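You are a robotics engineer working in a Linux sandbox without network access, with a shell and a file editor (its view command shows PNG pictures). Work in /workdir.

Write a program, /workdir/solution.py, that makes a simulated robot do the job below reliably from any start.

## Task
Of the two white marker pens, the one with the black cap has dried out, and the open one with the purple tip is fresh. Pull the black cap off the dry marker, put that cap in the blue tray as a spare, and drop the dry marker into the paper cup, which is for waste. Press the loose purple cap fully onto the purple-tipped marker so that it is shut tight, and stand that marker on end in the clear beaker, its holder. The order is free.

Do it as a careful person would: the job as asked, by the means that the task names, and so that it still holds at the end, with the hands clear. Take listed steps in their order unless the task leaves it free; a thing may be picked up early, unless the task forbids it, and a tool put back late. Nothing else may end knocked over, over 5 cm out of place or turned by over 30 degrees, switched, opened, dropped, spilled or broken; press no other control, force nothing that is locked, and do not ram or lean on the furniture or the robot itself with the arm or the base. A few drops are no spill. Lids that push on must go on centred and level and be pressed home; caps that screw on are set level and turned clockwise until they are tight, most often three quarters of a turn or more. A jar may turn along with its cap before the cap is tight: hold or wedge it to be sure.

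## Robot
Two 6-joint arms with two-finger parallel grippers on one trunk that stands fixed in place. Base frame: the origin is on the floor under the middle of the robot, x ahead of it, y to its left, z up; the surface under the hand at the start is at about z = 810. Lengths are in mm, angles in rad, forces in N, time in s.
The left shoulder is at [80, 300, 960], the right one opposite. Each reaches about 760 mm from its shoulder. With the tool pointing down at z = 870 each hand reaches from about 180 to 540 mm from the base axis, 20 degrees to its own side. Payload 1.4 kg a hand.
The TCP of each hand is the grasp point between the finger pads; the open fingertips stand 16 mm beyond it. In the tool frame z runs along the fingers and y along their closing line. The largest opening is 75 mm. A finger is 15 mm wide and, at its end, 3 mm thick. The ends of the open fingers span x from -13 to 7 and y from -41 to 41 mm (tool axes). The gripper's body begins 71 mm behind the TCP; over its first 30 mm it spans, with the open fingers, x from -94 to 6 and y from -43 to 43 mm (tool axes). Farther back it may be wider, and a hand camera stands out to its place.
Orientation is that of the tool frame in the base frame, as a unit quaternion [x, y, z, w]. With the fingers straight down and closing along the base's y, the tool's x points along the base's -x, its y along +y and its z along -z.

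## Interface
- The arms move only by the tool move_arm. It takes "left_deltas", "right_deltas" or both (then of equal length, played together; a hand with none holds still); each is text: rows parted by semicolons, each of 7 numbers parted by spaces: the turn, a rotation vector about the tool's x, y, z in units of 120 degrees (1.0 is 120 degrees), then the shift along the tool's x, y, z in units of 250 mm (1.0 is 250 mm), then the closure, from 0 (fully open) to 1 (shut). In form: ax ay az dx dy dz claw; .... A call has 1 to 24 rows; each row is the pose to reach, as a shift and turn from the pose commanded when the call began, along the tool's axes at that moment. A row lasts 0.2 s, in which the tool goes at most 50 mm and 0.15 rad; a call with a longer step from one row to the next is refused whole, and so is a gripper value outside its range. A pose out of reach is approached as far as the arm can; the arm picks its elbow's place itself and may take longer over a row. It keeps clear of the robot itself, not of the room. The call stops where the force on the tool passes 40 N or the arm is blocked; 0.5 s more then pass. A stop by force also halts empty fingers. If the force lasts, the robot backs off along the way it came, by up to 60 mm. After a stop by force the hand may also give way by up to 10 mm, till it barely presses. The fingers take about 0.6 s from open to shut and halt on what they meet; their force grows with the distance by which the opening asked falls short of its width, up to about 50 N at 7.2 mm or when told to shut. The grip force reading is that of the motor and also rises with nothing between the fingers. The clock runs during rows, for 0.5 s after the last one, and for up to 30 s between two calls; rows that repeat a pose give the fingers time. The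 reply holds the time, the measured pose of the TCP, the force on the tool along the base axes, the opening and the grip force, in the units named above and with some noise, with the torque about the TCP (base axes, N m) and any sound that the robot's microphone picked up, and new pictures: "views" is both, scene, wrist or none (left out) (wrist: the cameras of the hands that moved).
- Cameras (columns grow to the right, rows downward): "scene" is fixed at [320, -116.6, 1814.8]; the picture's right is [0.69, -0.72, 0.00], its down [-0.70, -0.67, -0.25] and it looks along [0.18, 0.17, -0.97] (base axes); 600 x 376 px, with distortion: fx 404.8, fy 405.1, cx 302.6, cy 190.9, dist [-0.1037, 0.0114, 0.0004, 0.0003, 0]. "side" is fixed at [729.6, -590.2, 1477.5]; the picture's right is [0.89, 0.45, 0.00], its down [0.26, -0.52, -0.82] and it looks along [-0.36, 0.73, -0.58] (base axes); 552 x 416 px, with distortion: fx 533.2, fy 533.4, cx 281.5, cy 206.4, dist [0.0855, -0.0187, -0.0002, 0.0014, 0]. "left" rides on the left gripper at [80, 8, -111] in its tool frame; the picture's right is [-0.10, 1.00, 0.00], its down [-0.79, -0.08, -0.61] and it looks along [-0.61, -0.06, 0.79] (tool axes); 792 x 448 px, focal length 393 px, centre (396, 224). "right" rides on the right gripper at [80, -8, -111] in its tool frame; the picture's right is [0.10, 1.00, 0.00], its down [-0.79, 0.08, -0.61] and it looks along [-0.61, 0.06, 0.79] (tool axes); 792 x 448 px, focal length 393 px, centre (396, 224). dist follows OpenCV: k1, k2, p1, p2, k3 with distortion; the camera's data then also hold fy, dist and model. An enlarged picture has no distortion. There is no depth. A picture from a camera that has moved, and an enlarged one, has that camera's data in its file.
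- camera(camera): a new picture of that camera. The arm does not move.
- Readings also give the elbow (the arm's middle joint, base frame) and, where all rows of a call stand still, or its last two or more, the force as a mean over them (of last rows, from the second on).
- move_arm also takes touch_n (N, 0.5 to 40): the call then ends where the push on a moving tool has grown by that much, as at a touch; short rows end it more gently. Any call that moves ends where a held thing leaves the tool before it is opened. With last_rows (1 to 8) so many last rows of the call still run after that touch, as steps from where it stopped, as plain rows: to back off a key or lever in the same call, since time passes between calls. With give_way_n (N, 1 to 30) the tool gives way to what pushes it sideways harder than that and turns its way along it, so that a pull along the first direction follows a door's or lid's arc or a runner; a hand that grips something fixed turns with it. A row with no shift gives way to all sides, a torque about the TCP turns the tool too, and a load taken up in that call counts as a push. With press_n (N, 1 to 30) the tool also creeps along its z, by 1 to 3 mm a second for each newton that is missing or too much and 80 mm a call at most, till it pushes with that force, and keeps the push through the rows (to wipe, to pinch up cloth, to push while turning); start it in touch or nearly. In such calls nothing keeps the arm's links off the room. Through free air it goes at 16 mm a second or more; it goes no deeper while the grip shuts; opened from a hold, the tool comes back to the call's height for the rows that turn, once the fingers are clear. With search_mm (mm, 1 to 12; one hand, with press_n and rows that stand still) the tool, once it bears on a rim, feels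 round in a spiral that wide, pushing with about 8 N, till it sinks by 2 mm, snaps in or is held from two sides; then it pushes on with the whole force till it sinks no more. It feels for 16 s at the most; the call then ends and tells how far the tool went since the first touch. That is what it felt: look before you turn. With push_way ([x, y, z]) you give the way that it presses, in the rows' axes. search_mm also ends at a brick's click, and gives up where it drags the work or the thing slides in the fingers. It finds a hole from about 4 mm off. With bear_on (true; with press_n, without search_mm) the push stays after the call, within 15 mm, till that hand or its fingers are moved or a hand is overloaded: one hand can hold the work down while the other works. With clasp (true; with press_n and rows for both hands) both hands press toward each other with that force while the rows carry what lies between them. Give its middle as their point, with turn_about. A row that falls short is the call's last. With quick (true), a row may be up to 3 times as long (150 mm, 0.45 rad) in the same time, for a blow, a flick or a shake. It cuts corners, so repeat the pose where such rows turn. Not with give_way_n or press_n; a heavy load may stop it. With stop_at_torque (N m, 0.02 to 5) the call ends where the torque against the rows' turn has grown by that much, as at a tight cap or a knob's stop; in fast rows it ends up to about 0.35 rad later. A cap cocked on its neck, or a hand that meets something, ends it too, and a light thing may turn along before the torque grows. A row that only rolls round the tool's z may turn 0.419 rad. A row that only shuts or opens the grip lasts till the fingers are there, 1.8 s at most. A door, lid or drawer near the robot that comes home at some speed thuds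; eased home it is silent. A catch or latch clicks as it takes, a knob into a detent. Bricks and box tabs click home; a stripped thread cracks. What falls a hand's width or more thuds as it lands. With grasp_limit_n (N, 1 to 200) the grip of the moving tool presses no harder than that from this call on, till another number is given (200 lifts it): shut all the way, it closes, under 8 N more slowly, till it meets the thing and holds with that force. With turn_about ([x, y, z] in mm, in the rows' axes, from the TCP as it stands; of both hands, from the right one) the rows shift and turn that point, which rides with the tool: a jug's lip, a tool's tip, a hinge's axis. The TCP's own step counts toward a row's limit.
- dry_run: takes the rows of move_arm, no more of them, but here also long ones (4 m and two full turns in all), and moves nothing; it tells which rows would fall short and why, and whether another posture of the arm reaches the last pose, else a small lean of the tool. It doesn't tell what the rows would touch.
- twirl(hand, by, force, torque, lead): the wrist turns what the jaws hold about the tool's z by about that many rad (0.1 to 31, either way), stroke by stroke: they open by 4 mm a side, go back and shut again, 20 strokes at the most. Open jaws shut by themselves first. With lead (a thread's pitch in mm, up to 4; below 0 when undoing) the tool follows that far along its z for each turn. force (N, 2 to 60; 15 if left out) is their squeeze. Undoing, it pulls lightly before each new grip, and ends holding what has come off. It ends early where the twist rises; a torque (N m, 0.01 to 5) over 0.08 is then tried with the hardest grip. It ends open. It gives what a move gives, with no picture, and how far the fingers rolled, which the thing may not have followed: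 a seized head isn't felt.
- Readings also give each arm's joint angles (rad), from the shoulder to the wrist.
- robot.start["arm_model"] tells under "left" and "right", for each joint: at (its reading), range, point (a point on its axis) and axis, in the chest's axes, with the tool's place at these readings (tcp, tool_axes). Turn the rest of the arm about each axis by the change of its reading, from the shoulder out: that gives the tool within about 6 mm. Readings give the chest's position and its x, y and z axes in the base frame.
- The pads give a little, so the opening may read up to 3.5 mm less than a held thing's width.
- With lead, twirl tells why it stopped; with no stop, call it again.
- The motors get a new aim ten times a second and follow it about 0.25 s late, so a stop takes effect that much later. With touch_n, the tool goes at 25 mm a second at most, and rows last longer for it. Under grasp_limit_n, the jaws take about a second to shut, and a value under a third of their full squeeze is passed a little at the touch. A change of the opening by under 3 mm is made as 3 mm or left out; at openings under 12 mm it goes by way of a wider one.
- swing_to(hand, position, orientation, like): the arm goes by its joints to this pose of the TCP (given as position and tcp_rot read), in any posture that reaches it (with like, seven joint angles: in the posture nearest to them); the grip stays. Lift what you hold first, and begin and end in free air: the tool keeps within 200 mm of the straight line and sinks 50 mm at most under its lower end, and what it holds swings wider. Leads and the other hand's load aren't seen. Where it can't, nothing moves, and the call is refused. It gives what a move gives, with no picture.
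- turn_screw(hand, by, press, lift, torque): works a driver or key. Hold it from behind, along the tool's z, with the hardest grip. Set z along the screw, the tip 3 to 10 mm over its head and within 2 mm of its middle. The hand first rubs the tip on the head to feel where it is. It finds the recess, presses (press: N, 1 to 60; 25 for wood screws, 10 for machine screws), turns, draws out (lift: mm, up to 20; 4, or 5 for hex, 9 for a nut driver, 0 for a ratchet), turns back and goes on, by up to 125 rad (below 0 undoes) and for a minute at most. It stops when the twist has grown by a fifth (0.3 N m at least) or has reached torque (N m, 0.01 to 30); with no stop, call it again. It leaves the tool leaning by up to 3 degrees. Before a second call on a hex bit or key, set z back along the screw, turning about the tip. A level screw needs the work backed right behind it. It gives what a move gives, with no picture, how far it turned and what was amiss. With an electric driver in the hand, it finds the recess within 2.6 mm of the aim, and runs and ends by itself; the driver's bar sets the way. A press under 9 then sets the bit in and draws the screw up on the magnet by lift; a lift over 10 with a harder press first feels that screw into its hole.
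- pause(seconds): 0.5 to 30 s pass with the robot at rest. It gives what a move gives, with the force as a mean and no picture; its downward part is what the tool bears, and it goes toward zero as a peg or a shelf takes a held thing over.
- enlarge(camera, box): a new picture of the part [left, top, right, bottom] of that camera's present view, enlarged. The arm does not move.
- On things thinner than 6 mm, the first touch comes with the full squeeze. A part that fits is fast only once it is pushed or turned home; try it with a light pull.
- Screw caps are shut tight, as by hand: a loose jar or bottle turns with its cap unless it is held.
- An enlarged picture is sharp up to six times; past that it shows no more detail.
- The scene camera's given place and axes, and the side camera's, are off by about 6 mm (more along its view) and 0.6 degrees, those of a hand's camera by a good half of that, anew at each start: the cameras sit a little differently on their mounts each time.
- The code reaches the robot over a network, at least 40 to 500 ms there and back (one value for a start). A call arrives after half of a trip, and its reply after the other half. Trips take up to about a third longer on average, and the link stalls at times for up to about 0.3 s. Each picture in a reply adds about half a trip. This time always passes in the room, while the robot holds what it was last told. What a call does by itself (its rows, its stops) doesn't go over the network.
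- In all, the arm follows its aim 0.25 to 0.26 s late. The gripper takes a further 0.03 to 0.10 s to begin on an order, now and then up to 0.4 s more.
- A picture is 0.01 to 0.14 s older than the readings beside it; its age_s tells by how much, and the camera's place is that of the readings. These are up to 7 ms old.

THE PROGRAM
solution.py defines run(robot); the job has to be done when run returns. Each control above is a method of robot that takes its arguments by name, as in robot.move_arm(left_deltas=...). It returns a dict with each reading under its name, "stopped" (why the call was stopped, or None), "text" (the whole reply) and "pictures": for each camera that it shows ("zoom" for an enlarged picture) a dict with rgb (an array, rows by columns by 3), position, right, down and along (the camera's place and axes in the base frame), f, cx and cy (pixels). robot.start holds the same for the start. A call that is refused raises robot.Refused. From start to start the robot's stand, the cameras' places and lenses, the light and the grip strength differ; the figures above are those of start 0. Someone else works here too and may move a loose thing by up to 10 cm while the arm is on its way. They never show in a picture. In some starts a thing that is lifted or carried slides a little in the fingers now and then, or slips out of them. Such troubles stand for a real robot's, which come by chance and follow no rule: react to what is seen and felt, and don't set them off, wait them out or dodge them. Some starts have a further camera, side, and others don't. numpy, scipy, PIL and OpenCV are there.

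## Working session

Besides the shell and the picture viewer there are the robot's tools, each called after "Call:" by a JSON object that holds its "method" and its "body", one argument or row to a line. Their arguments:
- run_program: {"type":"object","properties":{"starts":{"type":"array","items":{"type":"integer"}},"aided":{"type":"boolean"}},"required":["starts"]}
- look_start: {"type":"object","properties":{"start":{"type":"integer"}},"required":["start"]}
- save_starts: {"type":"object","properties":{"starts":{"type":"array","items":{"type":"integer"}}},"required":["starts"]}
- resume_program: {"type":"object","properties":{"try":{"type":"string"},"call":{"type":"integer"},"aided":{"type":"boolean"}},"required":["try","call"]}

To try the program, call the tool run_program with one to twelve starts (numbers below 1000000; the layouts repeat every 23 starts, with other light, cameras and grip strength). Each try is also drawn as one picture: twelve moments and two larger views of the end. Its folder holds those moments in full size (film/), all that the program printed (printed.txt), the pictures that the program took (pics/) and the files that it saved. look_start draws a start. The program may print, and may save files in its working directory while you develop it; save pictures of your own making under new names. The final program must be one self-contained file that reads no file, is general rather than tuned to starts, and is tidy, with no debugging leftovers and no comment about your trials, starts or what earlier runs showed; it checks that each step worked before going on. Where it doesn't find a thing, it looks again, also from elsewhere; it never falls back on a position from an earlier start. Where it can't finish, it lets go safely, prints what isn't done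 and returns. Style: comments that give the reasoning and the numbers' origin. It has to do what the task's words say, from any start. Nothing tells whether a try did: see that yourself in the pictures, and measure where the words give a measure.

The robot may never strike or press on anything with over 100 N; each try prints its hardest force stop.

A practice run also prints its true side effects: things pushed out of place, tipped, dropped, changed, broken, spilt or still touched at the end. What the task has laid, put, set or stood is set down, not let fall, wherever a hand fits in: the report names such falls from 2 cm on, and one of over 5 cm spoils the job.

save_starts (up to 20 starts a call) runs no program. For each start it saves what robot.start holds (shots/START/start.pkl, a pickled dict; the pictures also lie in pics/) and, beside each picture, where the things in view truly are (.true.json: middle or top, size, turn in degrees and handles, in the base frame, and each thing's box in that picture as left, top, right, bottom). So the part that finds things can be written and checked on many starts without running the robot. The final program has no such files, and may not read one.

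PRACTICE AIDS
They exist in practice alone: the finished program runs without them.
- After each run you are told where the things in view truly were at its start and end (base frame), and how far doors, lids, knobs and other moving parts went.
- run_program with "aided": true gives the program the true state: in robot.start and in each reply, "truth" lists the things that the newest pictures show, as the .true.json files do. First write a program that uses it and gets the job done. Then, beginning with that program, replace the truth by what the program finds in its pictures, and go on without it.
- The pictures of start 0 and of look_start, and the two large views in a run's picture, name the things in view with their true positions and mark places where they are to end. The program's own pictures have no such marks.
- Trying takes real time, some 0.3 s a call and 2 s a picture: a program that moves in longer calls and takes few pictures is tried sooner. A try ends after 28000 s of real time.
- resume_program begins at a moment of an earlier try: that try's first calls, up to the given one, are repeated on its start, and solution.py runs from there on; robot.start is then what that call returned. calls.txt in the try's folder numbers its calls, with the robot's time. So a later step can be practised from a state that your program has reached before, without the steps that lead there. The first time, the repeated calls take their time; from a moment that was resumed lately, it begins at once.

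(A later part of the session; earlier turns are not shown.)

```bash
cd /workdir; python3 -c "
import json,glob,pickle
for s in range(40):
    th={}
    for c in ['scene','side','left','right']:
        try: d=json.load(open(f'shots/{s}/pics/000_{c}.true.json'))
        except: continue
        for t in d['things']:
            th[(t['name'],tuple(t['centre']))]=t
    st=pickle.load(open(f'shots/{s}/start.pkl','rb'))
    print('---',s,list(st['pictures']),st['left_position'],st['right_position'],st['chest position'])
    for k,t in sorted(th.items()):
        if 'first' in k[0]: continue
        print('   ',t['name'],t['centre'],t.get('size'),t.get('yaw'),t.get('tilt'),t.get('foot_top_z'))
" | head -230
```

```text
--- 0 ['scene', 'right', 'left', 'side'] [397.2, 300.1, 884.8] [396.8, -300.9, 884.3] [-0.0, -0.1, 959.9]
    beaker [560.0, -170.0, 875.0] [104.0, 101.0, 130.0] 0.0 0 [810.0, 940.0]
    experiment module [590.0, -390.0, 860.0] [210.0, 290.0, 100.0] 0.0 0 [810.0, 909.0]
    marker [470.0, 161.0, 819.0] [18.0, 18.0, 118.0] 0.0 90 [808.0, 829.0]
    marker [500.0, -89.0, 819.0] [18.0, 18.0, 118.0] 0.0 90 [808.0, 830.0]
    marker cap [460.0, 70.0, 831.0] [18.0, 18.0, 43.0] 0.0 0 [810.0, 853.0]
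    marker cap [470.0, 108.0, 819.0] [18.0, 18.0, 43.0] 0.0 90 [808.0, 829.0]
    paper cup [620.0, 110.0, 866.0] [90.0, 88.0, 112.0] 0.0 0 [810.0, 922.0]
    parts tray [550.0, 430.0, 845.0] [260.0, 180.0, 70.0] 90.0 0 [810.0, 880.0]
--- 1 ['scene', 'right', 'left', 'side'] [301.6, 302.6, 888.3] [302.9, -301.3, 884.5] [0.1, -0.1, 960.1]
    beaker [510.0, -220.0, 875.0] [104.0, 101.0, 130.0] 0.0 0 [810.0, 940.0]
    experiment module [540.0, -440.0, 860.0] [210.0, 290.0, 100.0] 0.0 0 [810.0, 909.0]
    marker [420.0, 111.0, 819.0] [18.0, 18.0, 118.0] 0.0 90 [808.0, 829.0]
    marker [450.0, -139.0, 819.0] [18.0, 18.0, 118.0] 0.0 90 [808.0, 830.0]
    marker cap [410.0, 20.0, 831.0] [18.0, 18.0, 43.0] 0.0 0 [810.0, 853.0]
    marker cap [420.0, 58.0, 819.0] [18.0, 18.0, 43.0] 0.0 90 [808.0, 829.0]
    paper cup [570.0, 60.0, 866.0] [90.0, 88.0, 112.0] 0.0 0 [810.0, 922.0]
    parts tray [500.0, 380.0, 845.0] [260.0, 180.0, 70.0] 90.0 0 [810.0, 880.0]
    terminal strip [411.0, -280.0, 671.0] [88.0, 24.0, 14.0] -86.0 0 [664.0, 678.0]
--- 2 ['scene', 'right', 'left', 'side'] [305.5, 299.7, 885.4] [397.2, -300.2, 884.8] [-0.1, -0.0, 959.8]
    beaker [510.0, -170.0, 875.0] [104.0, 101.0, 130.0] 0.0 0 [810.0, 940.0]
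    experiment module [540.0, -390.0, 860.0] [210.0, 290.0, 100.0] 0.0 0 [810.0, 909.0]
    marker [420.0, 161.0, 819.0] [18.0, 18.0, 118.0] 0.0 90 [808.0, 829.0]
    marker [450.0, -89.0, 819.0] [18.0, 18.0, 118.0] 0.0 90 [808.0, 830.0]
    marker cap [410.0, 70.0, 831.0] [18.0, 18.0, 43.0] 0.0 0 [810.0, 853.0]
    marker cap [420.0, 108.0, 819.0] [18.0, 18.0, 43.0] 0.0 90 [808.0, 829.0]
    paper cup [570.0, 110.0, 866.0] [90.0, 88.0, 112.0] 0.0 0 [810.0, 922.0]
    parts tray [500.0, 430.0, 845.0] [260.0, 180.0, 70.0] 90.0 0 [810.0, 880.0]
--- 3 ['scene', 'right', 'left', 'side'] [396.2, 300.2, 885.4] [398.4, -300.7, 884.9] [-0.1, -0.0, 960.1]
    beaker [560.0, -170.0, 875.0] [104.0, 101.0, 130.0] 0.0 0 [810.0, 940.0]
    experiment module [590.0, -390.0, 860.0] [210.0, 290.0, 100.0] 0.0 0 [810.0, 909.0]
    marker [470.0, 161.0, 819.0] [18.0, 18.0, 118.0] 0.0 90 [808.0, 829.0]
    marker [500.0, -89.0, 819.0] [18.0, 18.0, 118.0] 0.0 90 [808.0, 830.0]
    marker cap [460.0, 70.0, 831.0] [18.0, 18.0, 43.0] 0.0 0 [810.0, 853.0]
    marker cap [470.0, 108.0, 819.0] [18.0, 18.0, 43.0] 0.0 90 [808.0, 829.0]
    paper cup [620.0, 110.0, 866.0] [90.0, 88.0, 112.0] 0.0 0 [810.0, 922.0]
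    parts tray [550.0, 430.0, 845.0] [260.0, 180.0, 70.0] 90.0 0 [810.0, 880.0]
--- 4 ['scene', 'right', 'left', 'side'] [306.7, 303.0, 884.9] [305.7, -302.0, 884.2] [0.1, 0.1, 960.2]
    beaker [510.0, -220.0, 875.0] [104.0, 101.0, 130.0] 0.0 0 [810.0, 940.0]
    experiment module [540.0, -440.0, 860.0] [210.0, 290.0, 100.0] 0.0 0 [810.0, 909.0]
    marker [420.0, 111.0, 819.0] [18.0, 18.0, 118.0] 0.0 90 [808.0, 829.0]
    marker [450.0, -139.0, 819.0] [18.0, 18.0, 118.0] 0.0 90 [808.0, 830.0]
    marker cap [410.0, 20.0, 831.0] [18.0, 18.0, 43.0] 0.0 0 [810.0, 853.0]
    marker cap [420.0, 58.0, 819.0] [18.0, 18.0, 43.0] 0.0 90 [808.0, 829.0]
    paper cup [570.0, 60.0, 866.0] [90.0, 88.0, 112.0] 0.0 0 [810.0, 922.0]
    parts tray [500.0, 380.0, 845.0] [260.0, 180.0, 70.0] 90.0 0 [810.0, 880.0]
--- 5 ['scene', 'right', 'left', 'side'] [305.3, 301.1, 884.8] [393.3, -301.4, 884.2] [-0.1, 0.2, 960.0]
    beaker [510.0, -170.0, 875.0] [104.0, 101.0, 130.0] 0.0 0 [810.0, 940.0]
    experiment module [540.0, -390.0, 860.0] [210.0, 290.0, 100.0] 0.0 0 [810.0, 909.0]
    marker [420.0, 161.0, 819.0] [18.0, 18.0, 118.0] 0.0 90 [808.0, 829.0]
    marker [450.0, -89.0, 819.0] [18.0, 18.0, 118.0] 0.0 90 [808.0, 830.0]
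    marker cap [410.0, 70.0, 831.0] [18.0, 18.0, 43.0] 0.0 0 [810.0, 853.0]
    marker cap [420.0, 108.0, 819.0] [18.0, 18.0, 43.0] 0.0 90 [808.0, 829.0]
    paper cup [570.0, 110.0, 866.0] [90.0, 88.0, 112.0] 0.0 0 [810.0, 922.0]
    parts tray [500.0, 430.0, 845.0] [260.0, 180.0, 70.0] 90.0 0 [810.0, 880.0]
--- 6 ['scene', 'right', 'left', 'side'] [396.2, 299.5, 885.9] [397.1, -300.9, 884.5] [0.0, -0.0, 960.0]
    beaker [560.0, -170.0, 875.0] [104.0, 101.0, 130.0] 0.0 0 [810.0, 940.0]
    experiment module [590.0, -390.0, 860.0] [210.0, 290.0, 100.0] 0.0 0 [810.0, 909.0]
    marker [470.0, 161.0, 819.0] [18.0, 18.0, 118.0] 0.0 90 [808.0, 829.0]
    marker [500.0, -89.0, 819.0] [18.0, 18.0, 118.0] 0.0 90 [808.0, 830.0]
    marker cap [460.0, 70.0, 831.0] [18.0, 18.0, 43.0] 0.0 0 [810.0, 853.0]
    marker cap [470.0, 108.0, 819.0] [18.0, 18.0, 43.0] 0.0 90 [808.0, 829.0]
    paper cup [620.0, 110.0, 866.0] [90.0, 88.0, 112.0] 0.0 0 [810.0, 922.0]
    parts tray [550.0, 430.0, 845.0] [260.0, 180.0, 70.0] 90.0 0 [810.0, 880.0]
--- 7 ['scene', 'right', 'left', 'side'] [304.9, 299.4, 885.5] [306.2, -302.5, 884.5] [0.1, -0.1, 959.9]
    beaker [510.0, -220.0, 875.0] [104.0, 101.0, 130.0] 0.0 0 [810.0, 940.0]
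    experiment module [540.0, -440.0, 860.0] [210.0, 290.0, 100.0] 0.0 0 [810.0, 909.0]
    marker [420.0, 111.0, 819.0] [18.0, 18.0, 118.0] 0.0 90 [808.0, 829.0]
    marker [450.0, -139.0, 819.0] [18.0, 18.0, 118.0] 0.0 90 [808.0, 830.0]
    marker cap [410.0, 20.0, 831.0] [18.0, 18.0, 43.0] 0.0 0 [810.0, 853.0]
    marker cap [420.0, 58.0, 819.0] [18.0, 18.0, 43.0] 0.0 90 [808.0, 829.0]
    paper cup [570.0, 60.0, 866.0] [90.0, 88.0, 112.0] 0.0 0 [810.0, 922.0]
    parts tray [500.0, 380.0, 845.0] [260.0, 180.0, 70.0] 90.0 0 [810.0, 880.0]
--- 8 ['scene', 'right', 'left', 'side'] [305.7, 300.2, 884.0] [399.1, -300.9, 884.0] [-0.1, 0.1, 960.0]
    beaker [510.0, -170.0, 875.0] [104.0, 101.0, 130.0] 0.0 0 [810.0, 940.0]
    experiment module [540.0, -390.0, 860.0] [210.0, 290.0, 100.0] 0.0 0 [810.0, 909.0]
    marker [420.0, 161.0, 819.0] [18.0, 18.0, 118.0] 0.0 90 [808.0, 829.0]
    marker [450.0, -89.0, 819.0] [18.0, 18.0, 118.0] 0.0 90 [808.0, 830.0]
    marker cap [410.0, 70.0, 831.0] [18.0, 18.0, 43.0] 0.0 0 [810.0, 853.0]
    marker cap [420.0, 108.0, 819.0] [18.0, 18.0, 43.0] 0.0 90 [808.0, 829.0]
    paper cup [570.0, 110.0, 866.0] [90.0, 88.0, 112.0] 0.0 0 [810.0, 922.0]
    parts tray [500.0, 430.0, 845.0] [260.0, 180.0, 70.0] 90.0 0 [810.0, 880.0]
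--- 9 ['scene', 'right', 'left', 'side'] [396.6, 299.8, 885.6] [397.0, -300.7, 884.6] [0.0, -0.1, 959.9]
    beaker [560.0, -170.0, 875.0] [104.0, 101.0, 130.0] 0.0 0 [810.0, 940.0]
    experiment module [590.0, -390.0, 860.0] [210.0, 290.0, 100.0] 0.0 0 [810.0, 909.0]
    marker [470.0, 161.0, 819.0] [18.0, 18.0, 118.0] 0.0 90 [808.0, 829.0]
    marker [500.0, -89.0, 819.0] [18.0, 18.0, 118.0] 0.0 90 [808.0, 830.0]
    marker cap [460.0, 70.0, 831.0] [18.0, 18.0, 43.0] 0.0 0 [810.0, 853.0]
    marker cap [470.0, 108.0, 819.0] [18.0, 18.0, 43.0] 0.0 90 [808.0, 829.0]
    paper cup [620.0, 110.0, 866.0] [90.0, 88.0, 112.0] 0.0 0 [810.0, 922.0]
    parts tray [550.0, 430.0, 845.0] [260.0, 180.0, 70.0] 90.0 0 [810.0, 880.0]
--- 10 ['scene', 'right', 'left', 'side'] [306.0, 299.5, 884.8] [305.2, -302.4, 884.3] [-0.0, -0.1, 959.9]
    beaker [510.0, -220.0, 875.0] [104.0, 101.0, 130.0] 0.0 0 [810.0, 940.0]
    experiment module [540.0, -440.0, 860.0] [210.0, 290.0, 100.0] 0.0 0 [810.0, 909.0]
    marker [420.0, 111.0, 819.0] [18.0, 18.0, 118.0] 0.0 90 [808.0, 829.0]
    marker [450.0, -139.0, 819.0] [18.0, 18.0, 118.0] 0.0 90 [808.0, 830.0]
    marker cap [410.0, 20.0, 831.0] [18.0, 18.0, 43.0] 0.0 0 [810.0, 853.0]
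    marker cap [420.0, 58.0, 819.0] [18.0, 18.0, 43.0] 0.0 90 [808.0, 829.0]
    paper cup [570.0, 60.0, 866.0] [90.0, 88.0, 112.0] 0.0 0 [810.0, 922.0]
    parts tray [500.0, 380.0, 845.0] [260.0, 180.0, 70.0] 90.0 0 [810.0, 880.0]
--- 11 ['scene', 'right', 'left', 'side'] [306.3, 300.0, 884.9] [397.4, -297.0, 884.2] [-0.2, -0.0, 960.0]
    beaker [510.0, -170.0, 875.0] [104.0, 101.0, 130.0] 0.0 0 [810.0, 940.0]
    experiment module [540.0, -390.0, 860.0] [210.0, 290.0, 100.0] 0.0 0 [810.0, 909.0]
    marker [420.0, 161.0, 819.0] [18.0, 18.0, 118.0] 0.0 90 [808.0, 829.0]
    marker [450.0, -89.0, 819.0] [18.0, 18.0, 118.0] 0.0 90 [808.0, 830.0]
    marker cap [410.0, 70.0, 831.0] [18.0, 18.0, 43.0] 0.0 0 [810.0, 853.0]
    marker cap [420.0, 108.0, 819.0] [18.0, 18.0, 43.0] 0.0 90 [808.0, 829.0]
    paper cup [570.0, 110.0, 866.0] [90.0, 88.0, 112.0] 0.0 0 [810.0, 922.0]
    parts tray [500.0, 430.0, 845.0] [260.0, 180.0, 70.0] 90.0 0 [810.0, 880.0]
--- 12 ['scene', 'right', 'left', 'side'] [397.5, 300.6, 884.4] [393.5, -302.2, 884.2] [0.0, 0.1, 960.2]
    beaker [560.0, -170.0, 875.0] [104.0, 101.0, 130.0] 0.0 0 [810.0, 940.0]
    experiment module [590.0, -390.0, 860.0] [210.0, 290.0, 100.0] 0.0 0 [810.0, 909.0]
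    marker [470.0, 161.0, 819.0] [18.0, 18.0, 118.0] 0.0 90 [808.0, 829.0]
    marker [500.0, -89.0, 819.0] [18.0, 18.0, 118.0] 0.0 90 [808.0, 830.0]
    marker cap [460.0, 70.0, 831.0] [18.0, 18.0, 43.0] 0.0 0 [810.0, 853.0]
    marker cap [470.0, 108.0, 819.0] [18.0, 18.0, 43.0] 0.0 90 [808.0, 829.0]
    paper cup [620.0, 110.0, 866.0] [90.0, 88.0, 112.0] 0.0 0 [810.0, 922.0]
    parts tray [550.0, 430.0, 845.0] [260.0, 180.0, 70.0] 90.0 0 [810.0, 880.0]
--- 13 ['scene', 'right', 'left', 'side'] [306.3, 297.5, 885.6] [306.6, -300.5, 884.6] [-0.0, -0.2, 960.0]
    beaker [510.0, -220.0, 875.0] [104.0, 101.0, 130.0] 0.0 0 [810.0, 940.0]
    experiment module [540.0, -440.0, 860.0] [210.0, 290.0, 100.0] 0.0 0 [810.0, 909.0]
    marker [420.0, 111.0, 819.0] [18.0, 18.0, 118.0] 0.0 90 [808.0, 829.0]
    marker [450.0, -139.0, 819.0] [18.0, 18.0, 118.0] 0.0 90 [808.0, 830.0]
    marker cap [410.0, 20.0, 831.0] [18.0, 18.0, 43.0] 0.0 0 [810.0, 853.0]
    marker cap [420.0, 58.0, 819.0] [18.0, 18.0, 43.0] 0.0 90 [808.0, 829.0]
    paper cup [570.0, 60.0, 866.0] [90.0, 88.0, 112.0] 0.0 0 [810.0, 922.0]
    parts tray [500.0, 380.0, 845.0] [260.0, 180.0, 70.0] 90.0 0 [810.0, 880.0]
--- 14 ['scene', 'right', 'left', 'side'] [397.5, 299.3, 885.4] [306.0, -302.5, 884.3] [0.0, -0.0, 960.0]
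    beaker [460.0, -120.0, 875.0] [104.0, 101.0, 130.0] 0.0 0 [810.0, 940.0]
    experiment module [490.0, -340.0, 860.0] [210.0, 290.0, 100.0] 0.0 0 [810.0, 909.0]
    marker [370.0, 211.0, 819.0] [18.0, 18.0, 118.0] 0.0 90 [808.0, 829.0]
    marker [400.0, -39.0, 819.0] [18.0, 18.0, 118.0] 0.0 90 [808.0, 830.0]
    marker cap [360.0, 120.0, 831.0] [18.0, 18.0, 43.0] 0.0 0 [810.0, 853.0]
    marker cap [370.0, 158.0, 819.0] [18.0, 18.0, 43.0] 0.0 90 [808.0, 829.0]
    paper cup [520.0, 160.0, 866.0] [90.0, 88.0, 112.0] 0.0 0 [810.0, 922.0]
    parts tray [450.0, 480.0, 845.0] [260.0, 180.0, 70.0] 90.0 0 [810.0, 880.0]
--- 15 ['scene', 'right', 'left', 'side'] [306.1, 298.4, 884.8] [398.0, -301.5, 884.3] [0.0, -0.1, 960.3]
    beaker [510.0, -170.0, 875.0] [104.0, 101.0, 130.0] 0.0 0 [810.0, 940.0]
    experiment module [540.0, -390.0, 860.0] [210.0, 290.0, 100.0] 0.0 0 [810.0, 909.0]
    marker [420.0, 161.0, 819.0] [18.0, 18.0, 118.0] 0.0 90 [808.0, 829.0]
    marker [450.0, -89.0, 819.0] [18.0, 18.0, 118.0] 0.0 90 [808.0, 830.0]
    marker cap [410.0, 70.0, 831.0] [18.0, 18.0, 43.0] 0.0 0 [810.0, 853.0]
    marker cap [420.0, 108.0, 819.0] [18.0, 18.0, 43.0] 0.0 90 [808.0, 829.0]
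    paper cup [570.0, 110.0, 866.0] [90.0, 88.0, 112.0] 0.0 0 [810.0, 922.0]
    parts tray [500.0, 430.0, 845.0] [260.0, 180.0, 70.0] 90.0 0 [810.0, 880.0]
--- 16 ['scene', 'right', 'left', 'side'] [399.2, 297.0, 885.1] [305.8, -301.1, 884.4] [0.0, 0.0, 960.0]
    beaker [460.0, -170.0, 875.0] [104.0, 101.0, 130.0] 0.0 0 [810.0, 940.0]
    experiment module [490.0, -390.0, 860.0] [210.0, 290.0, 100.0] 0.0 0 [810.0, 909.0]
    marker [370.0, 161.0, 819.0] [18.0, 18.0, 118.0] 0.0 90 [808.0, 829.0]
    marker [400.0, -89.0, 819.0] [18.0, 18.0, 118.0] 0.0 90 [808.0, 830.0]
    marker cap [360.0, 70.0, 831.0] [18.0, 18.0, 43.0] 0.0 0 [810.0, 853.0]
    marker cap [370.0, 108.0, 819.0] [18.0, 18.0, 43.0] 0.0 90 [808.0, 829.0]
    paper cup [520.0, 110.0, 866.0] [90.0, 88.0, 112.0] 0.0 0 [810.0, 922.0]
    parts tray [450.0, 430.0, 845.0] [260.0, 180.0, 70.0] 90.0 0 [810.0, 880.0]
--- 17 ['scene', 'right', 'left', 'side'] [397.1, 300.7, 885.3] [306.5, -302.5, 884.6] [-0.0, -0.0, 959.9]
    beaker [460.0, -170.0, 875.0] [104.0, 101.0, 130.0] 0.0 0 [810.0, 940.0]
    experiment module [490.0, -390.0, 860.0] [210.0, 290.0, 100.0] 0.0 0 [810.0, 909.0]
    marker [370.0, 161.0, 819.0] [18.0, 18.0, 118.0] 0.0 90 [808.0, 829.0]
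    marker [400.0, -89.0, 819.0] [18.0, 18.0, 118.0] 0.0 90 [808.0, 830.0]
    marker cap [360.0, 70.0, 831.0] [18.0, 18.0, 43.0] 0.0 0 [810.0, 853.0]
    marker cap [370.0, 108.0, 819.0] [18.0, 18.0, 43.0] 0.0 90 [808.0, 829.0]
    paper cup [520.0, 110.0, 866.0] [90.0, 88.0, 112.0] 0.0 0 [810.0, 922.0]
    parts tray [450.0, 430.0, 845.0] [260.0, 180.0, 70.0] 90.0 0 [810.0, 880.0]
--- 18 ['scene', 'right', 'left', 'side'] [304.7, 300.1, 884.7] [398.2, -301.6, 884.4] [0.1, 0.1, 960.0]
    beaker [510.0, -170.0, 875.0] [104.0, 101.0, 130.0] 0.0 0 [810.0, 940.0]
    experiment module [540.0, -390.0, 860.0] [210.0, 290.0, 100.0] 0.0 0 [810.0, 909.0]
    marker [420.0, 161.0, 819.0] [18.0, 18.0, 118.0] 0.0 90 [808.0, 829.0]
    marker [450.0, -89.0, 819.0] [18.0, 18.0, 118.0] 0.0 90 [808.0, 830.0]
    marker cap [410.0, 70.0, 831.0] [18.0, 18.0, 43.0] 0.0 0 [810.0, 853.0]
    marker cap [420.0, 108.0, 819.0] [18.0, 18.0, 43.0] 0.0 90 [808.0, 829.0]
    paper cup [570.0, 110.0, 866.0] [90.0, 88.0, 112.0] 0.0 0 [810.0, 922.0]
    parts tray [500.0, 430.0, 845.0] [260.0, 180.0, 70.0] 90.0 0 [810.0, 880.0]
--- 19 ['scene', 'right', 'left', 'side'] [307.0, 297.8, 885.3] [393.6, -300.2, 884.6] [0.1, 0.1, 959.9]
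    beaker [510.0, -170.0, 875.0] [104.0, 101.0, 130.0] 0.0 0 [810.0, 940.0]
    experiment module [540.0, -390.0, 860.0] [210.0, 290.0, 100.0] 0.0 0 [810.0, 909.0]
    marker [420.0, 161.0, 819.0] [18.0, 18.0, 118.0] 0.0 90 [808.0, 829.0]
    marker [450.0, -89.0, 819.0] [18.0, 18.0, 118.0] 0.0 90 [808.0, 830.0]
    marker cap [410.0, 70.0, 831.0] [18.0, 18.0, 43.0] 0.0 0 [810.0, 853.0]
    marker cap [420.0, 108.0, 819.0] [18.0, 18.0, 43.0] 0.0 90 [808.0, 829.0]
    paper cup [570.0, 110.0, 866.0] [90.0, 88.0, 112.0] 0.0 0 [810.0, 922.0]
    parts tray [500.0, 430.0, 845.0] [260.0, 180.0, 70.0] 90.0 0 [810.0, 880.0]
--- 20 ['scene', 'right', 'left', 'side'] [306.1, 299.4, 884.5] [393.7, -297.8, 884.0] [0.0, 0.0, 960.0]
    beaker [510.0, -170.0, 875.0] [104.0, 101.0, 130.0] 0.0 0 [810.0, 940.0]
    experiment module [540.0, -390.0, 860.0] [210.0, 290.0, 100.0] 0.0 0 [810.0, 909.0]
    marker [420.0, 161.0, 819.0] [18.0, 18.0, 118.0] 0.0 90 [808.0, 829.0]
    marker [450.0, -89.0, 819.0] [18.0, 18.0, 118.0] 0.0 90 [808.0, 830.0]
    marker cap [410.0, 70.0, 831.0] [18.0, 18.0, 43.0] 0.0 0 [810.0, 853.0]
    marker cap [420.0, 108.0, 819.0] [18.0, 18.0, 43.0] 0.0 90 [808.0, 829.0]
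    paper cup [570.0, 110.0, 866.0] [90.0, 88.0, 112.0] 0.0 0 [810.0, 922.0]
    parts tray [500.0, 430.0, 845.0] [260.0, 180.0, 70.0] 90.0 0 [810.0, 880.0]
--- 21 ['scene', 'right', 'left', 'side'] [306.8, 298.0, 885.0] [397.1, -301.4, 884.0] [-0.2, 0.3, 960.1]
    beaker [510.0, -170.0, 875.0] [104.0, 101.0, 130.0] 0.0 0 [810.0, 940.0]
    experiment module [540.0, -390.0, 860.0] [210.0, 290.0, 100.0] 0.0 0 [810.0, 909.0]
    marker [420.0, 161.0, 819.0] [18.0, 18.0, 118.0] 0.0 90 [808.0, 829.0]
    marker [450.0, -89.0, 819.0] [18.0, 18.0, 118.0] 0.0 90 [808.0, 830.0]
    marker cap [410.0, 70.0, 831.0] [18.0, 18.0, 43.0] 0.0 0 [810.0, 853.0]
    marker cap [420.0, 108.0, 819.0] [18.0, 18.0, 43.0] 0.0 90 [808.0, 829.0]
    paper cup [570.0, 110.0, 866.0] [90.0, 88.0, 112.0] 0.0 0 [810.0, 922.0]
    parts tray [500.0, 430.0, 845.0] [260.0, 180.0, 70.0] 90.0 0 [810.0, 880.0]
--- 22 ['scene', 'right', 'left', 'side'] [397.2, 300.2, 885.1] [306.2, -302.8, 884.6] [0.1, 0.1, 960.2]
    beaker [460.0, -170.0, 875.0] [104.0, 101.0, 130.0] 0.0 0 [810.0, 940.0]
    experiment module [490.0, -390.0, 860.0] [210.0, 290.0, 100.0] 0.0 0 [810.0, 909.0]
    marker [370.0, 161.0, 819.0] [18.0, 18.0, 118.0] 0.0 90 [808.0, 829.0]
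    marker [400.0, -89.0, 819.0] [18.0, 18.0, 118.0] 0.0 90 [808.0, 830.0]
    marker cap [360.0, 70.0, 831.0] [18.0, 18.0, 43.0] 0.0 0 [810.0, 853.0]
    marker cap [370.0, 108.0, 819.0] [18.0, 18.0, 43.0] 0.0 90 [808.0, 829.0]
    paper cup [520.0, 110.0, 866.0] [90.0, 88.0, 112.0] 0.0 0 [810.0, 922.0]
    parts tray [450.0, 430.0, 845.0] [260.0, 180.0, 70.0] 90.0 0 [810.0, 880.0]
--- 23 ['scene', 'right', 'left', 'side'] [397.1, 299.6, 886.8] [397.2, -299.9, 885.2] [-0.1, -0.1, 959.9]
    beaker [560.0, -170.0, 875.0] [104.0, 101.0, 130.0] 0.0 0 [810.0, 940.0]
    experiment module [590.0, -390.0, 860.0] [210.0, 290.0, 100.0] 0.0 0 [810.0, 909.0]
    marker [470.0, 161.0, 819.0] [18.0, 18.0, 118.0] 0.0 90 [808.0, 829.0]
    marker [500.0, -89.0, 819.0] [18.0, 18.0, 118.0] 0.0 90 [808.0, 830.0]
    marker cap [460.0, 70.0, 831.0] [18.0, 18.0, 43.0] 0.0 0 [810.0, 853.0]
    marker cap [470.0, 108.0, 819.0] [18.0, 18.0, 43.0] 0.0 90 [808.0, 829.0]
    paper cup [620.0, 110.0, 866.0] [90.0, 88.0, 112.0] 0.0 0 [810.0, 922.0]
    parts tray [550.0, 430.0, 845.0] [260.0, 180.0, 70.0] 90.0 0 [810.0, 880.0]
--- 24 ['scene', 'right', 'left', 'side'] [302.1, 298.0, 888.6] [303.5, -302.8, 884.5] [-0.0, 0.1, 960.1]
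    beaker [510.0, -220.0, 875.0] [104.0, 101.0, 130.0] 0.0 0 [810.0, 940.0]
    experiment module [540.0, -440.0, 860.0] [210.0, 290.0, 100.0] 0.0 0 [810.0, 909.0]
    marker [420.0, 111.0, 819.0] [18.0, 18.0, 118.0] 0.0 90 [808.0, 829.0]
    marker [450.0, -139.0, 819.0] [18.0, 18.0, 118.0] 0.0 90 [808.0, 830.0]
    marker cap [410.0, 20.0, 831.0] [18.0, 18.0, 43.0] 0.0 0 [810.0, 853.0]
    marker cap [420.0, 58.0, 819.0] [18.0, 18.0, 43.0] 0.0 90 [808.0, 829.0]
    paper cup [570.0, 60.0, 866.0] [90.0, 88.0, 112.0] 0.0 0 [810.0, 922.0]
    parts tray [500.0, 380.0, 845.0] [260.0, 180.0, 70.0] 90.0 0 [810.0, 880.0]
    terminal strip [411.0, -280.0, 671.0] [88.0, 24.0, 14.0] -86.0 0 [664.0, 678.0]
--- 25 ['scene', 'right', 'left', 'side'] [305.5, 300.6, 885.2] [397.1, -297.4, 884.2] [0.1, -0.1, 959.9]
    beaker [510.0, -170.0, 875.0] [104.0, 101.0, 130.0] 0.0 0 [810.0, 940.0]
    experiment module [540.0, -390.0, 860.0] [210.0, 290.0, 100.0] 0.0 0 [810.0, 909.0]Exception ignored on flushing sys.stdout:
BrokenPipeError: [Errno 32] Broken pipe
```

```bash
cd /workdir; mkdir -p v; python3 -c "
import pickle,numpy as np,cv2
ims=[]
for s in range(40):
    st=pickle.load(open(f'shots/{s}/start.pkl','rb'))
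    p=st['pictures']['scene']; q=st['pictures'].get('side')
    print(s,p['rgb'].shape[:2],p['position'],p['along'],p['f'],p.get('model'),'|',q and (q['rgb'].shape[:2],list(q['position'].round().astype(int).tolist()),q['f'],q.get('model')), st['pictures']['left']['rgb'].shape[:2],st['pictures']['left']['f'])
    im=p['rgb']; h,w=im.shape[:2]; k=min(480/w,330/h)
    im=cv2.resize(im,None,fx=k,fy=k,interpolation=cv2.INTER_AREA); c=np.zeros((330,480,3),np.uint8); c[:im.shape[0],:im.shape[1]]=im[:330,:480]
    cv2.putText(c,str(s),(5,25),0,0.8,(255,0,0),2); ims.append(c)
m=np.vstack([np.hstack(ims[i*4:i*4+4]) for i in range(4)])
cv2.imwrite('v/m.png',m[:,:,::-1])
"
```

```text
0 (376, 600) [ 320.  -116.6 1814.8] [ 0.1802  0.1737 -0.9682] 404.8 radial | ((416, 552), [730, -590, 1478], 533.2, 'radial') (448, 792) 392.7
1 (376, 600) [ 497.4   93.8 1829.6] [-0.1451 -0.1739 -0.974 ] 413.8 radial | ((416, 552), [724, 557, 1509], 476.4, 'radial') (448, 792) 392.7
2 (376, 600) [ 293.3 -131.  1821.7] [ 0.1347  0.1885 -0.9728] 413.8 radial | ((416, 552), [589, 543, 1586], 442.4, 'radial') (448, 792) 392.7
3 (376, 600) [ 286.   135.3 1804.8] [ 0.2035 -0.1862 -0.9612] 365.4 radial | ((416, 552), [758, -555, 1502], 552.0, 'radial') (448, 792) 392.7
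4 (376, 600) [ 166.1  200.1 1782.6] [ 0.2776 -0.3008 -0.9124] 345.9 radial | ((416, 552), [484, -795, 1864], 552.0, 'radial') (448, 792) 392.7
5 (376, 600) [ 263.3   62.8 1827.7] [ 0.1497 -0.0994 -0.9837] 380.2 radial | ((416, 552), [571, -691, 1940], 552.0, 'radial') (448, 792) 392.7
6 (376, 600) [ 264.3 -132.7 1800.3] [ 0.2641  0.1976 -0.944 ] 409.0 radial | ((416, 552), [716, 385, 1671], 427.6, 'radial') (448, 792) 392.7
7 (376, 600) [  97.5  114.9 1776.8] [ 0.3713 -0.2057 -0.9054] 375.6 radial | ((416, 552), [624, 590, 1523], 463.3, 'radial') (448, 792) 392.7
8 (376, 600) [ 176.7   84.7 1806.6] [ 0.2624 -0.135  -0.9555] 379.6 radial | ((416, 552), [664, 610, 1973], 552.0, 'radial') (448, 792) 392.7
9 (376, 600) [ 231.1   81.8 1799.6] [ 0.2602 -0.131  -0.9566] 379.6 radial | ((416, 552), [26, -518, 1970], 552.0, 'radial') (448, 792) 392.7
10 (376, 600) [ 149.9  183.7 1781. ] [ 0.2988 -0.288  -0.9098] 352.1 radial | ((416, 552), [557, -453, 1678], 509.9, 'radial') (448, 792) 392.7
11 (376, 600) [ 184.7  190.3 1787.6] [ 0.2699 -0.257  -0.928 ] 367.9 radial | ((416, 552), [881, 912, 2188], 552.0, 'radial') (448, 792) 392.7
12 (376, 600) [ 147.7   98.3 1772.3] [ 0.3739 -0.1485 -0.9155] 385.6 radial | ((416, 552), [575, -489, 1650], 535.0, 'radial') (448, 792) 392.7
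13 (376, 600) [ 185.1  -32.7 1811.3] [ 0.2885  0.0199 -0.9573] 418.7 radial | ((416, 552), [661, 541, 1555], 469.8, 'radial') (448, 792) 392.7
14 (376, 600) [  72.  -111.9 1784.4] [ 0.3863  0.2082 -0.8986] 412.8 radial | ((416, 552), [669, -504, 1564], 552.0, 'radial') (448, 792) 392.7
15 (376, 600) [ 182.8  169.2 1792.6] [ 0.2682 -0.2312 -0.9352] 368.2 radial | ((416, 552), [553, -517, 1625], 552.0, 'radial') (448, 792) 392.7
16 (376, 600) [ 223.4   69.8 1821.2] [ 0.1429 -0.105  -0.9842] 374.3 radial | ((416, 552), [649, -578, 1485], 540.5, 'radial') (448, 792) 392.7
17 (376, 600) [ 204.9   66.1 1821.4] [ 0.1654 -0.1014 -0.981 ] 377.5 radial | ((416, 552), [663, -777, 1815], 552.0, 'radial') (448, 792) 392.7
18 (376, 600) [ 507.3 -184.5 1809.1] [-0.144   0.2398 -0.9601] 460.2 radial | ((416, 552), [688, 392, 1667], 431.9, 'radial') (448, 792) 392.7
19 (376, 600) [ 260.3  -82.6 1822.3] [ 0.2087  0.1241 -0.9701] 412.8 radial | ((416, 552), [636, 497, 1607], 444.2, 'radial') (448, 792) 392.7
20 (376, 600) [ 386.6  126.3 1826.6] [ 0.0119 -0.2012 -0.9795] 450.6 radial | ((416, 552), [663, 954, 1609], 552.0, 'radial') (448, 792) 392.7
21 (376, 600) [ 210.5  -13.1 1817.9] [ 0.2553  0.023  -0.9666] 419.6 radial | ((416, 552), [687, 508, 1574], 453.4, 'radial') (448, 792) 392.7
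22 (376, 600) [ 222.1  -29.2 1826.1] [ 0.1837  0.0314 -0.9825] 422.1 radial | ((416, 552), [455, -589, 1560], 552.0, 'radial') (448, 792) 392.7
23 (376, 600) [ 283.8  145.6 1801.3] [ 0.2088 -0.1994 -0.9574] 364.4 radial | ((416, 552), [743, 565, 1496], 439.3, 'radial') (448, 792) 392.7
24 (376, 600) [ 490.8 -220.  1803.2] [-0.1173  0.2357 -0.9647] 439.3 radial | ((416, 552), [391, 473, 1684], 444.3, 'radial') (448, 792) 392.7
25 (376, 600) [ 219.3  -27.4 1818.9] [ 0.254   0.0484 -0.966 ] 421.1 radial | ((416, 552), [657, 403, 1673], 434.3, 'radial') (448, 792) 392.7
26 (376, 600) [ 163.1  -95.4 1778. ] [ 0.4037  0.1387 -0.9043] 419.8 radial | ((416, 552), [519, -592, 1560], 552.0, 'radial') (448, 792) 392.7
27 (376, 600) [ 320.3  -31.3 1835.7] [ 0.0801 -0.0131 -0.9967] 436.1 radial | ((416, 552), [639, -669, 1940], 552.0, 'radial') (448, 792) 392.7
28 (376, 600) [ 299.2   12.4 1833.5] [ 0.0929 -0.0481 -0.9945] 395.5 radial | ((416, 552), [698, 696, 1897], 552.0, 'radial') (448, 792) 392.7
29 (376, 600) [ 498.4 -250.  1788.5] [-0.0517  0.2934 -0.9546] 463.7 radial | ((416, 552), [774, 623, 1934], 552.0, 'radial') (448, 792) 392.7
30 (376, 600) [ 316.7  -49.9 1836.7] [ 0.0827 -0.0104 -0.9965] 437.3 radial | ((416, 552), [588, 455, 1669], 478.1, 'radial') (448, 792) 392.7
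31 (376, 600) [ 387.3  114.5 1829.6] [ 0.01   -0.1857 -0.9826] 456.8 radial | ((416, 552), [719, -366, 1664], 552.0, 'radial') (448, 792) 392.7
32 (376, 600) [ 266.8 -175.3 1794.8] [ 0.2382  0.2425 -0.9405] 391.1 radial | ((416, 552), [622, 446, 1668], 452.6, 'radial') (448, 792) 392.7
33 (376, 600) [ 217.4  195.1 1795.7] [ 0.2188 -0.2878 -0.9324] 341.9 radial | ((416, 552), [394, -505, 1659], 495.1, 'radial') (448, 792) 392.7
34 (376, 600) [ 191.2   23.6 1813.6] [ 0.2572 -0.0333 -0.9658] 426.2 radial | ((416, 552), [512, 547, 1607], 432.8, 'radial') (448, 792) 392.7
35 (376, 600) [ 397.7  104.4 1825.4] [ 0.0868 -0.1488 -0.9851] 380.2 radial | ((416, 552), [142, -421, 1643], 533.0, 'radial') (448, 792) 392.7
36 (376, 600) [ 360.4   47.5 1837.3] [ 0.0627 -0.1202 -0.9908] 376.7 radial | ((416, 552), [606, 637, 1970], 552.0, 'radial') (448, 792) 392.7
37 (376, 600) [  55.9  124.3 1774.3] [ 0.3615 -0.1486 -0.9205] 393.0 radial | ((416, 552), [481, -442, 1687], 552.0, 'radial') (448, 792) 392.7
38 (376, 600) [ 258.1    9.9 1829.5] [ 0.1507 -0.0428 -0.9877] 413.4 radial | ((416, 552), [553, 873, 1766], 552.0, 'radial') (448, 792) 392.7
39 (376, 600) [  69.4  174.7 1767.9] [ 0.345  -0.2466 -0.9056] 370.6 radial | ((416, 552), [609, -634, 1952], 552.0, 'radial') (448, 792) 392.7
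```

View /workdir/v/m.png

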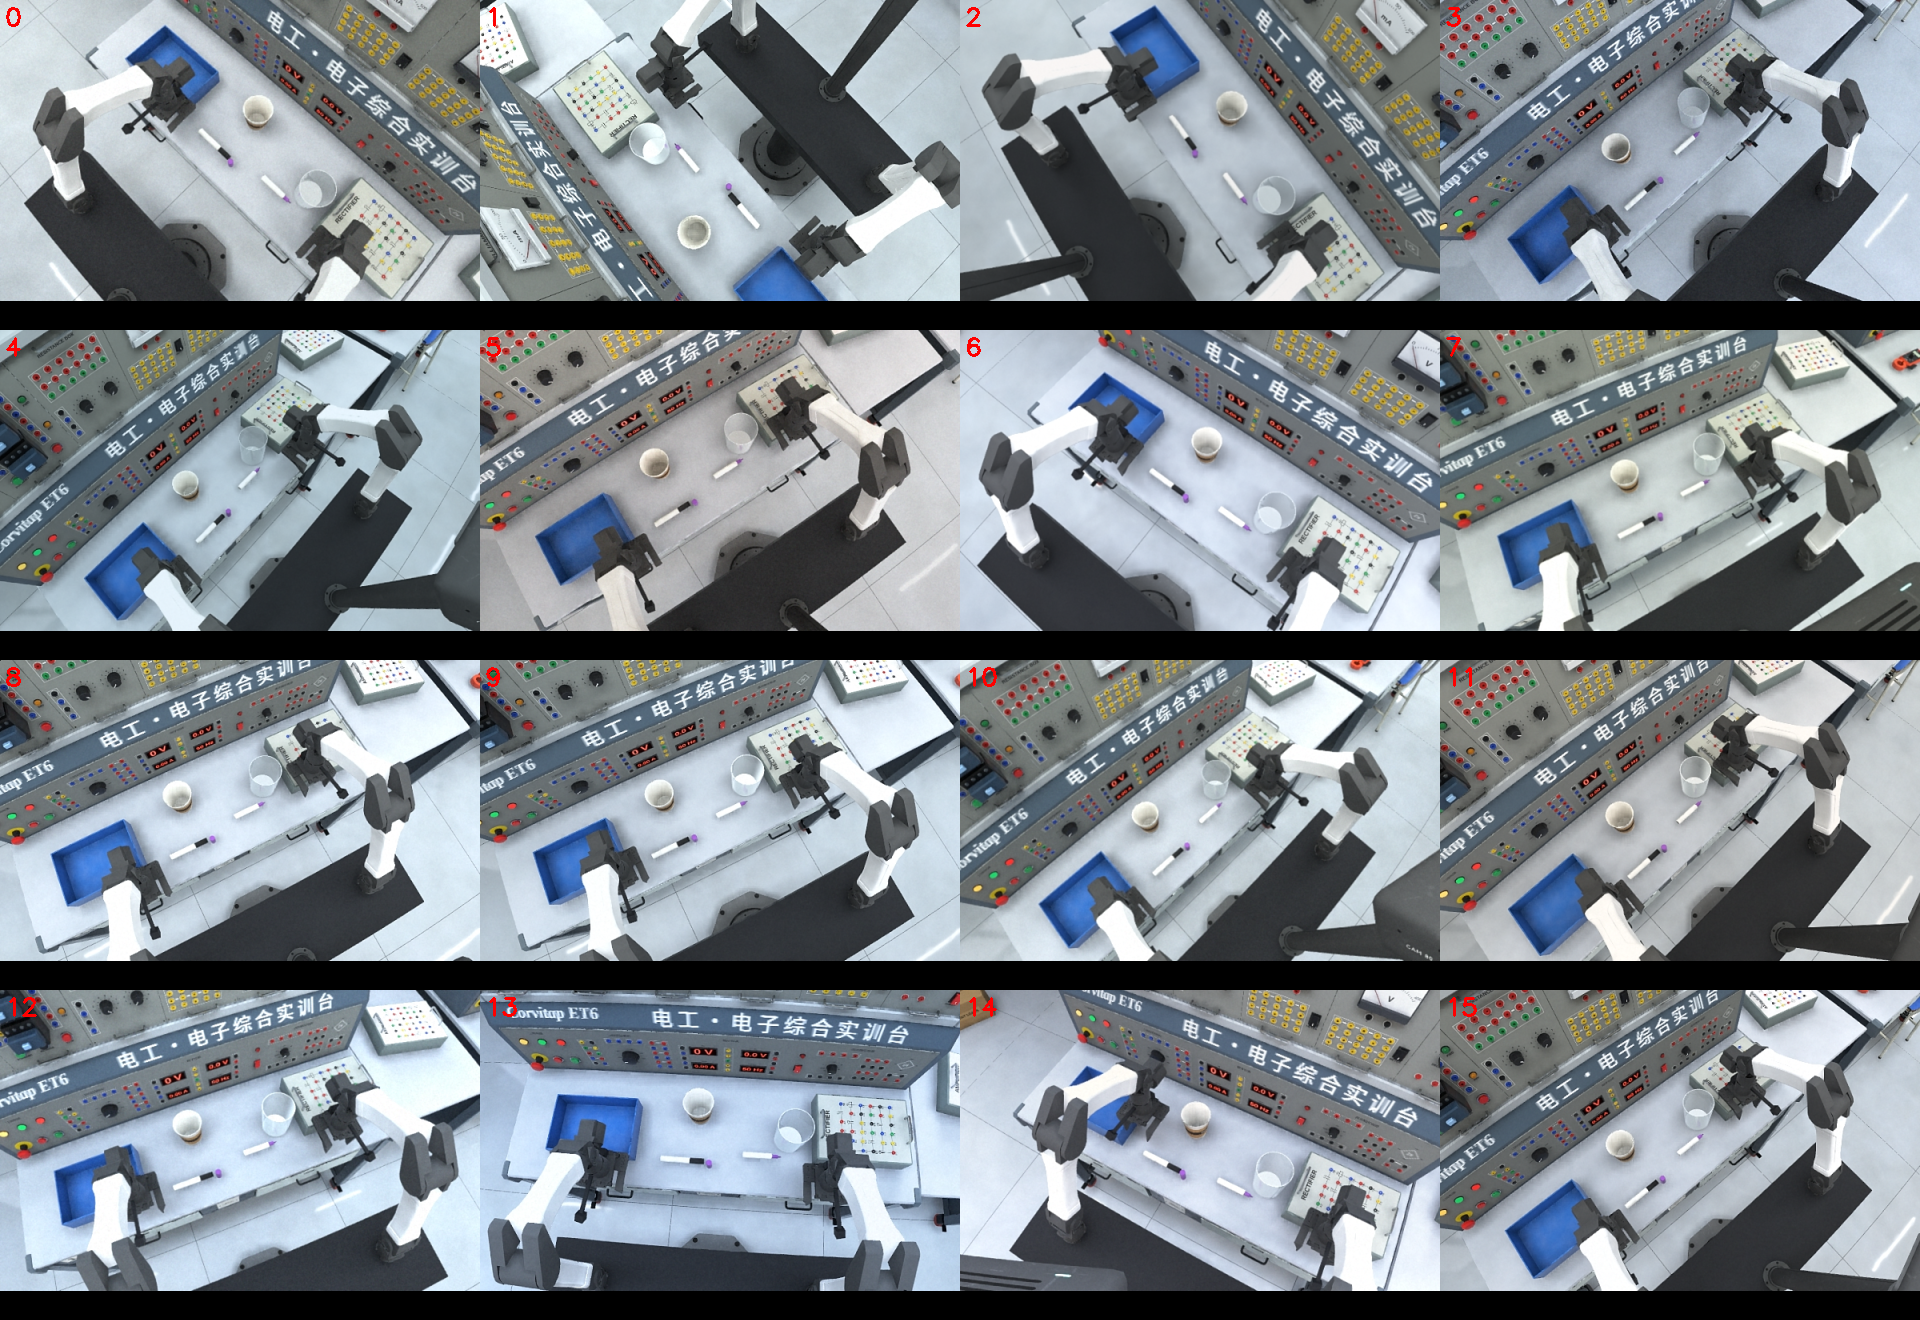

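```bash
cd /workdir; cat > solution.py <<'EOF'
import numpy as np, cv2, pickle
def proj(p, X):
    d = np.asarray(X, float) - p['position']
    x, y = d @ p['right'] / (d @ p['along']), d @ p['down'] / (d @ p['along'])
    if p.get('dist') is not None:
        k = p['dist']; r2 = x*x+y*y; s = 1 + k[0]*r2 + k[1]*r2*r2
        x, y = x*s, y*s
    return np.array([p['cx'] + p['f']*x, p['cy'] + p.get('fy', p['f'])*y])
def run(robot):
    s = robot.start
    print([m for m in dir(robot) if not m.startswith('_')])
    for cam in ('scene', 'side'):
        for X in ([465, 110, 825], [500, -100, 819], [560, -170, 875], [620, 110, 866]):
            u = proj(s['pictures'][cam], X)
            box = [int(u[0]-46), int(u[1]-32), int(u[0]+46), int(u[1]+32)]
            try:
                r = robot.enlarge(camera=cam, box=box)
            except robot.Refused as e:
                print('refused', e); continue
            z = r['pictures']['zoom']
            print(cam, box, {k: (v if k != 'rgb' else v.shape) for k, v in z.items()}, list(r), r['text'])
    r = robot.move_arm(left_deltas='0 0 0 0 0 -0.15 0; 0 0 0 0 0 -0.3 0; 0 0 0 0 0 -0.4 0', views='wrist')
    print(r['text']); print(list(r))
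    r = robot.move_arm(left_deltas='0 0 0 -0.05 -0.15 0 0; 0 0 0 -0.1 -0.3 0 0; 0 0 0 -0.15 -0.45 0 0;0 0 0 -0.2 -0.6 0 0; 0 0 0 -0.25 -0.75 0 0; 0 0 0 -0.26 -0.9 0 0', views='wrist')
    print(r['text'])
    r = robot.move_arm(left_deltas='0 0 0 0 0 0.1 0; 0 0 0 0 0 0.2 0; 0 0 0 0 0 0.3 0', views='both')
    print(r['text'])
    r = robot.enlarge(camera='left', box=[280, 130, 520, 330])
    print({k: (v if k != 'rgb' else v.shape) for k, v in r['pictures']['zoom'].items()})
    r = robot.dry_run(left_deltas='0 0 0 0 0 -0.1 0; 0 0.75 0 0 0 -0.2 0; 0.75 0 0 0 0 -0.3 0')
    print(r)
    print(robot.pause(seconds=1)['text'])
EOF
```

```text
(no output)
```

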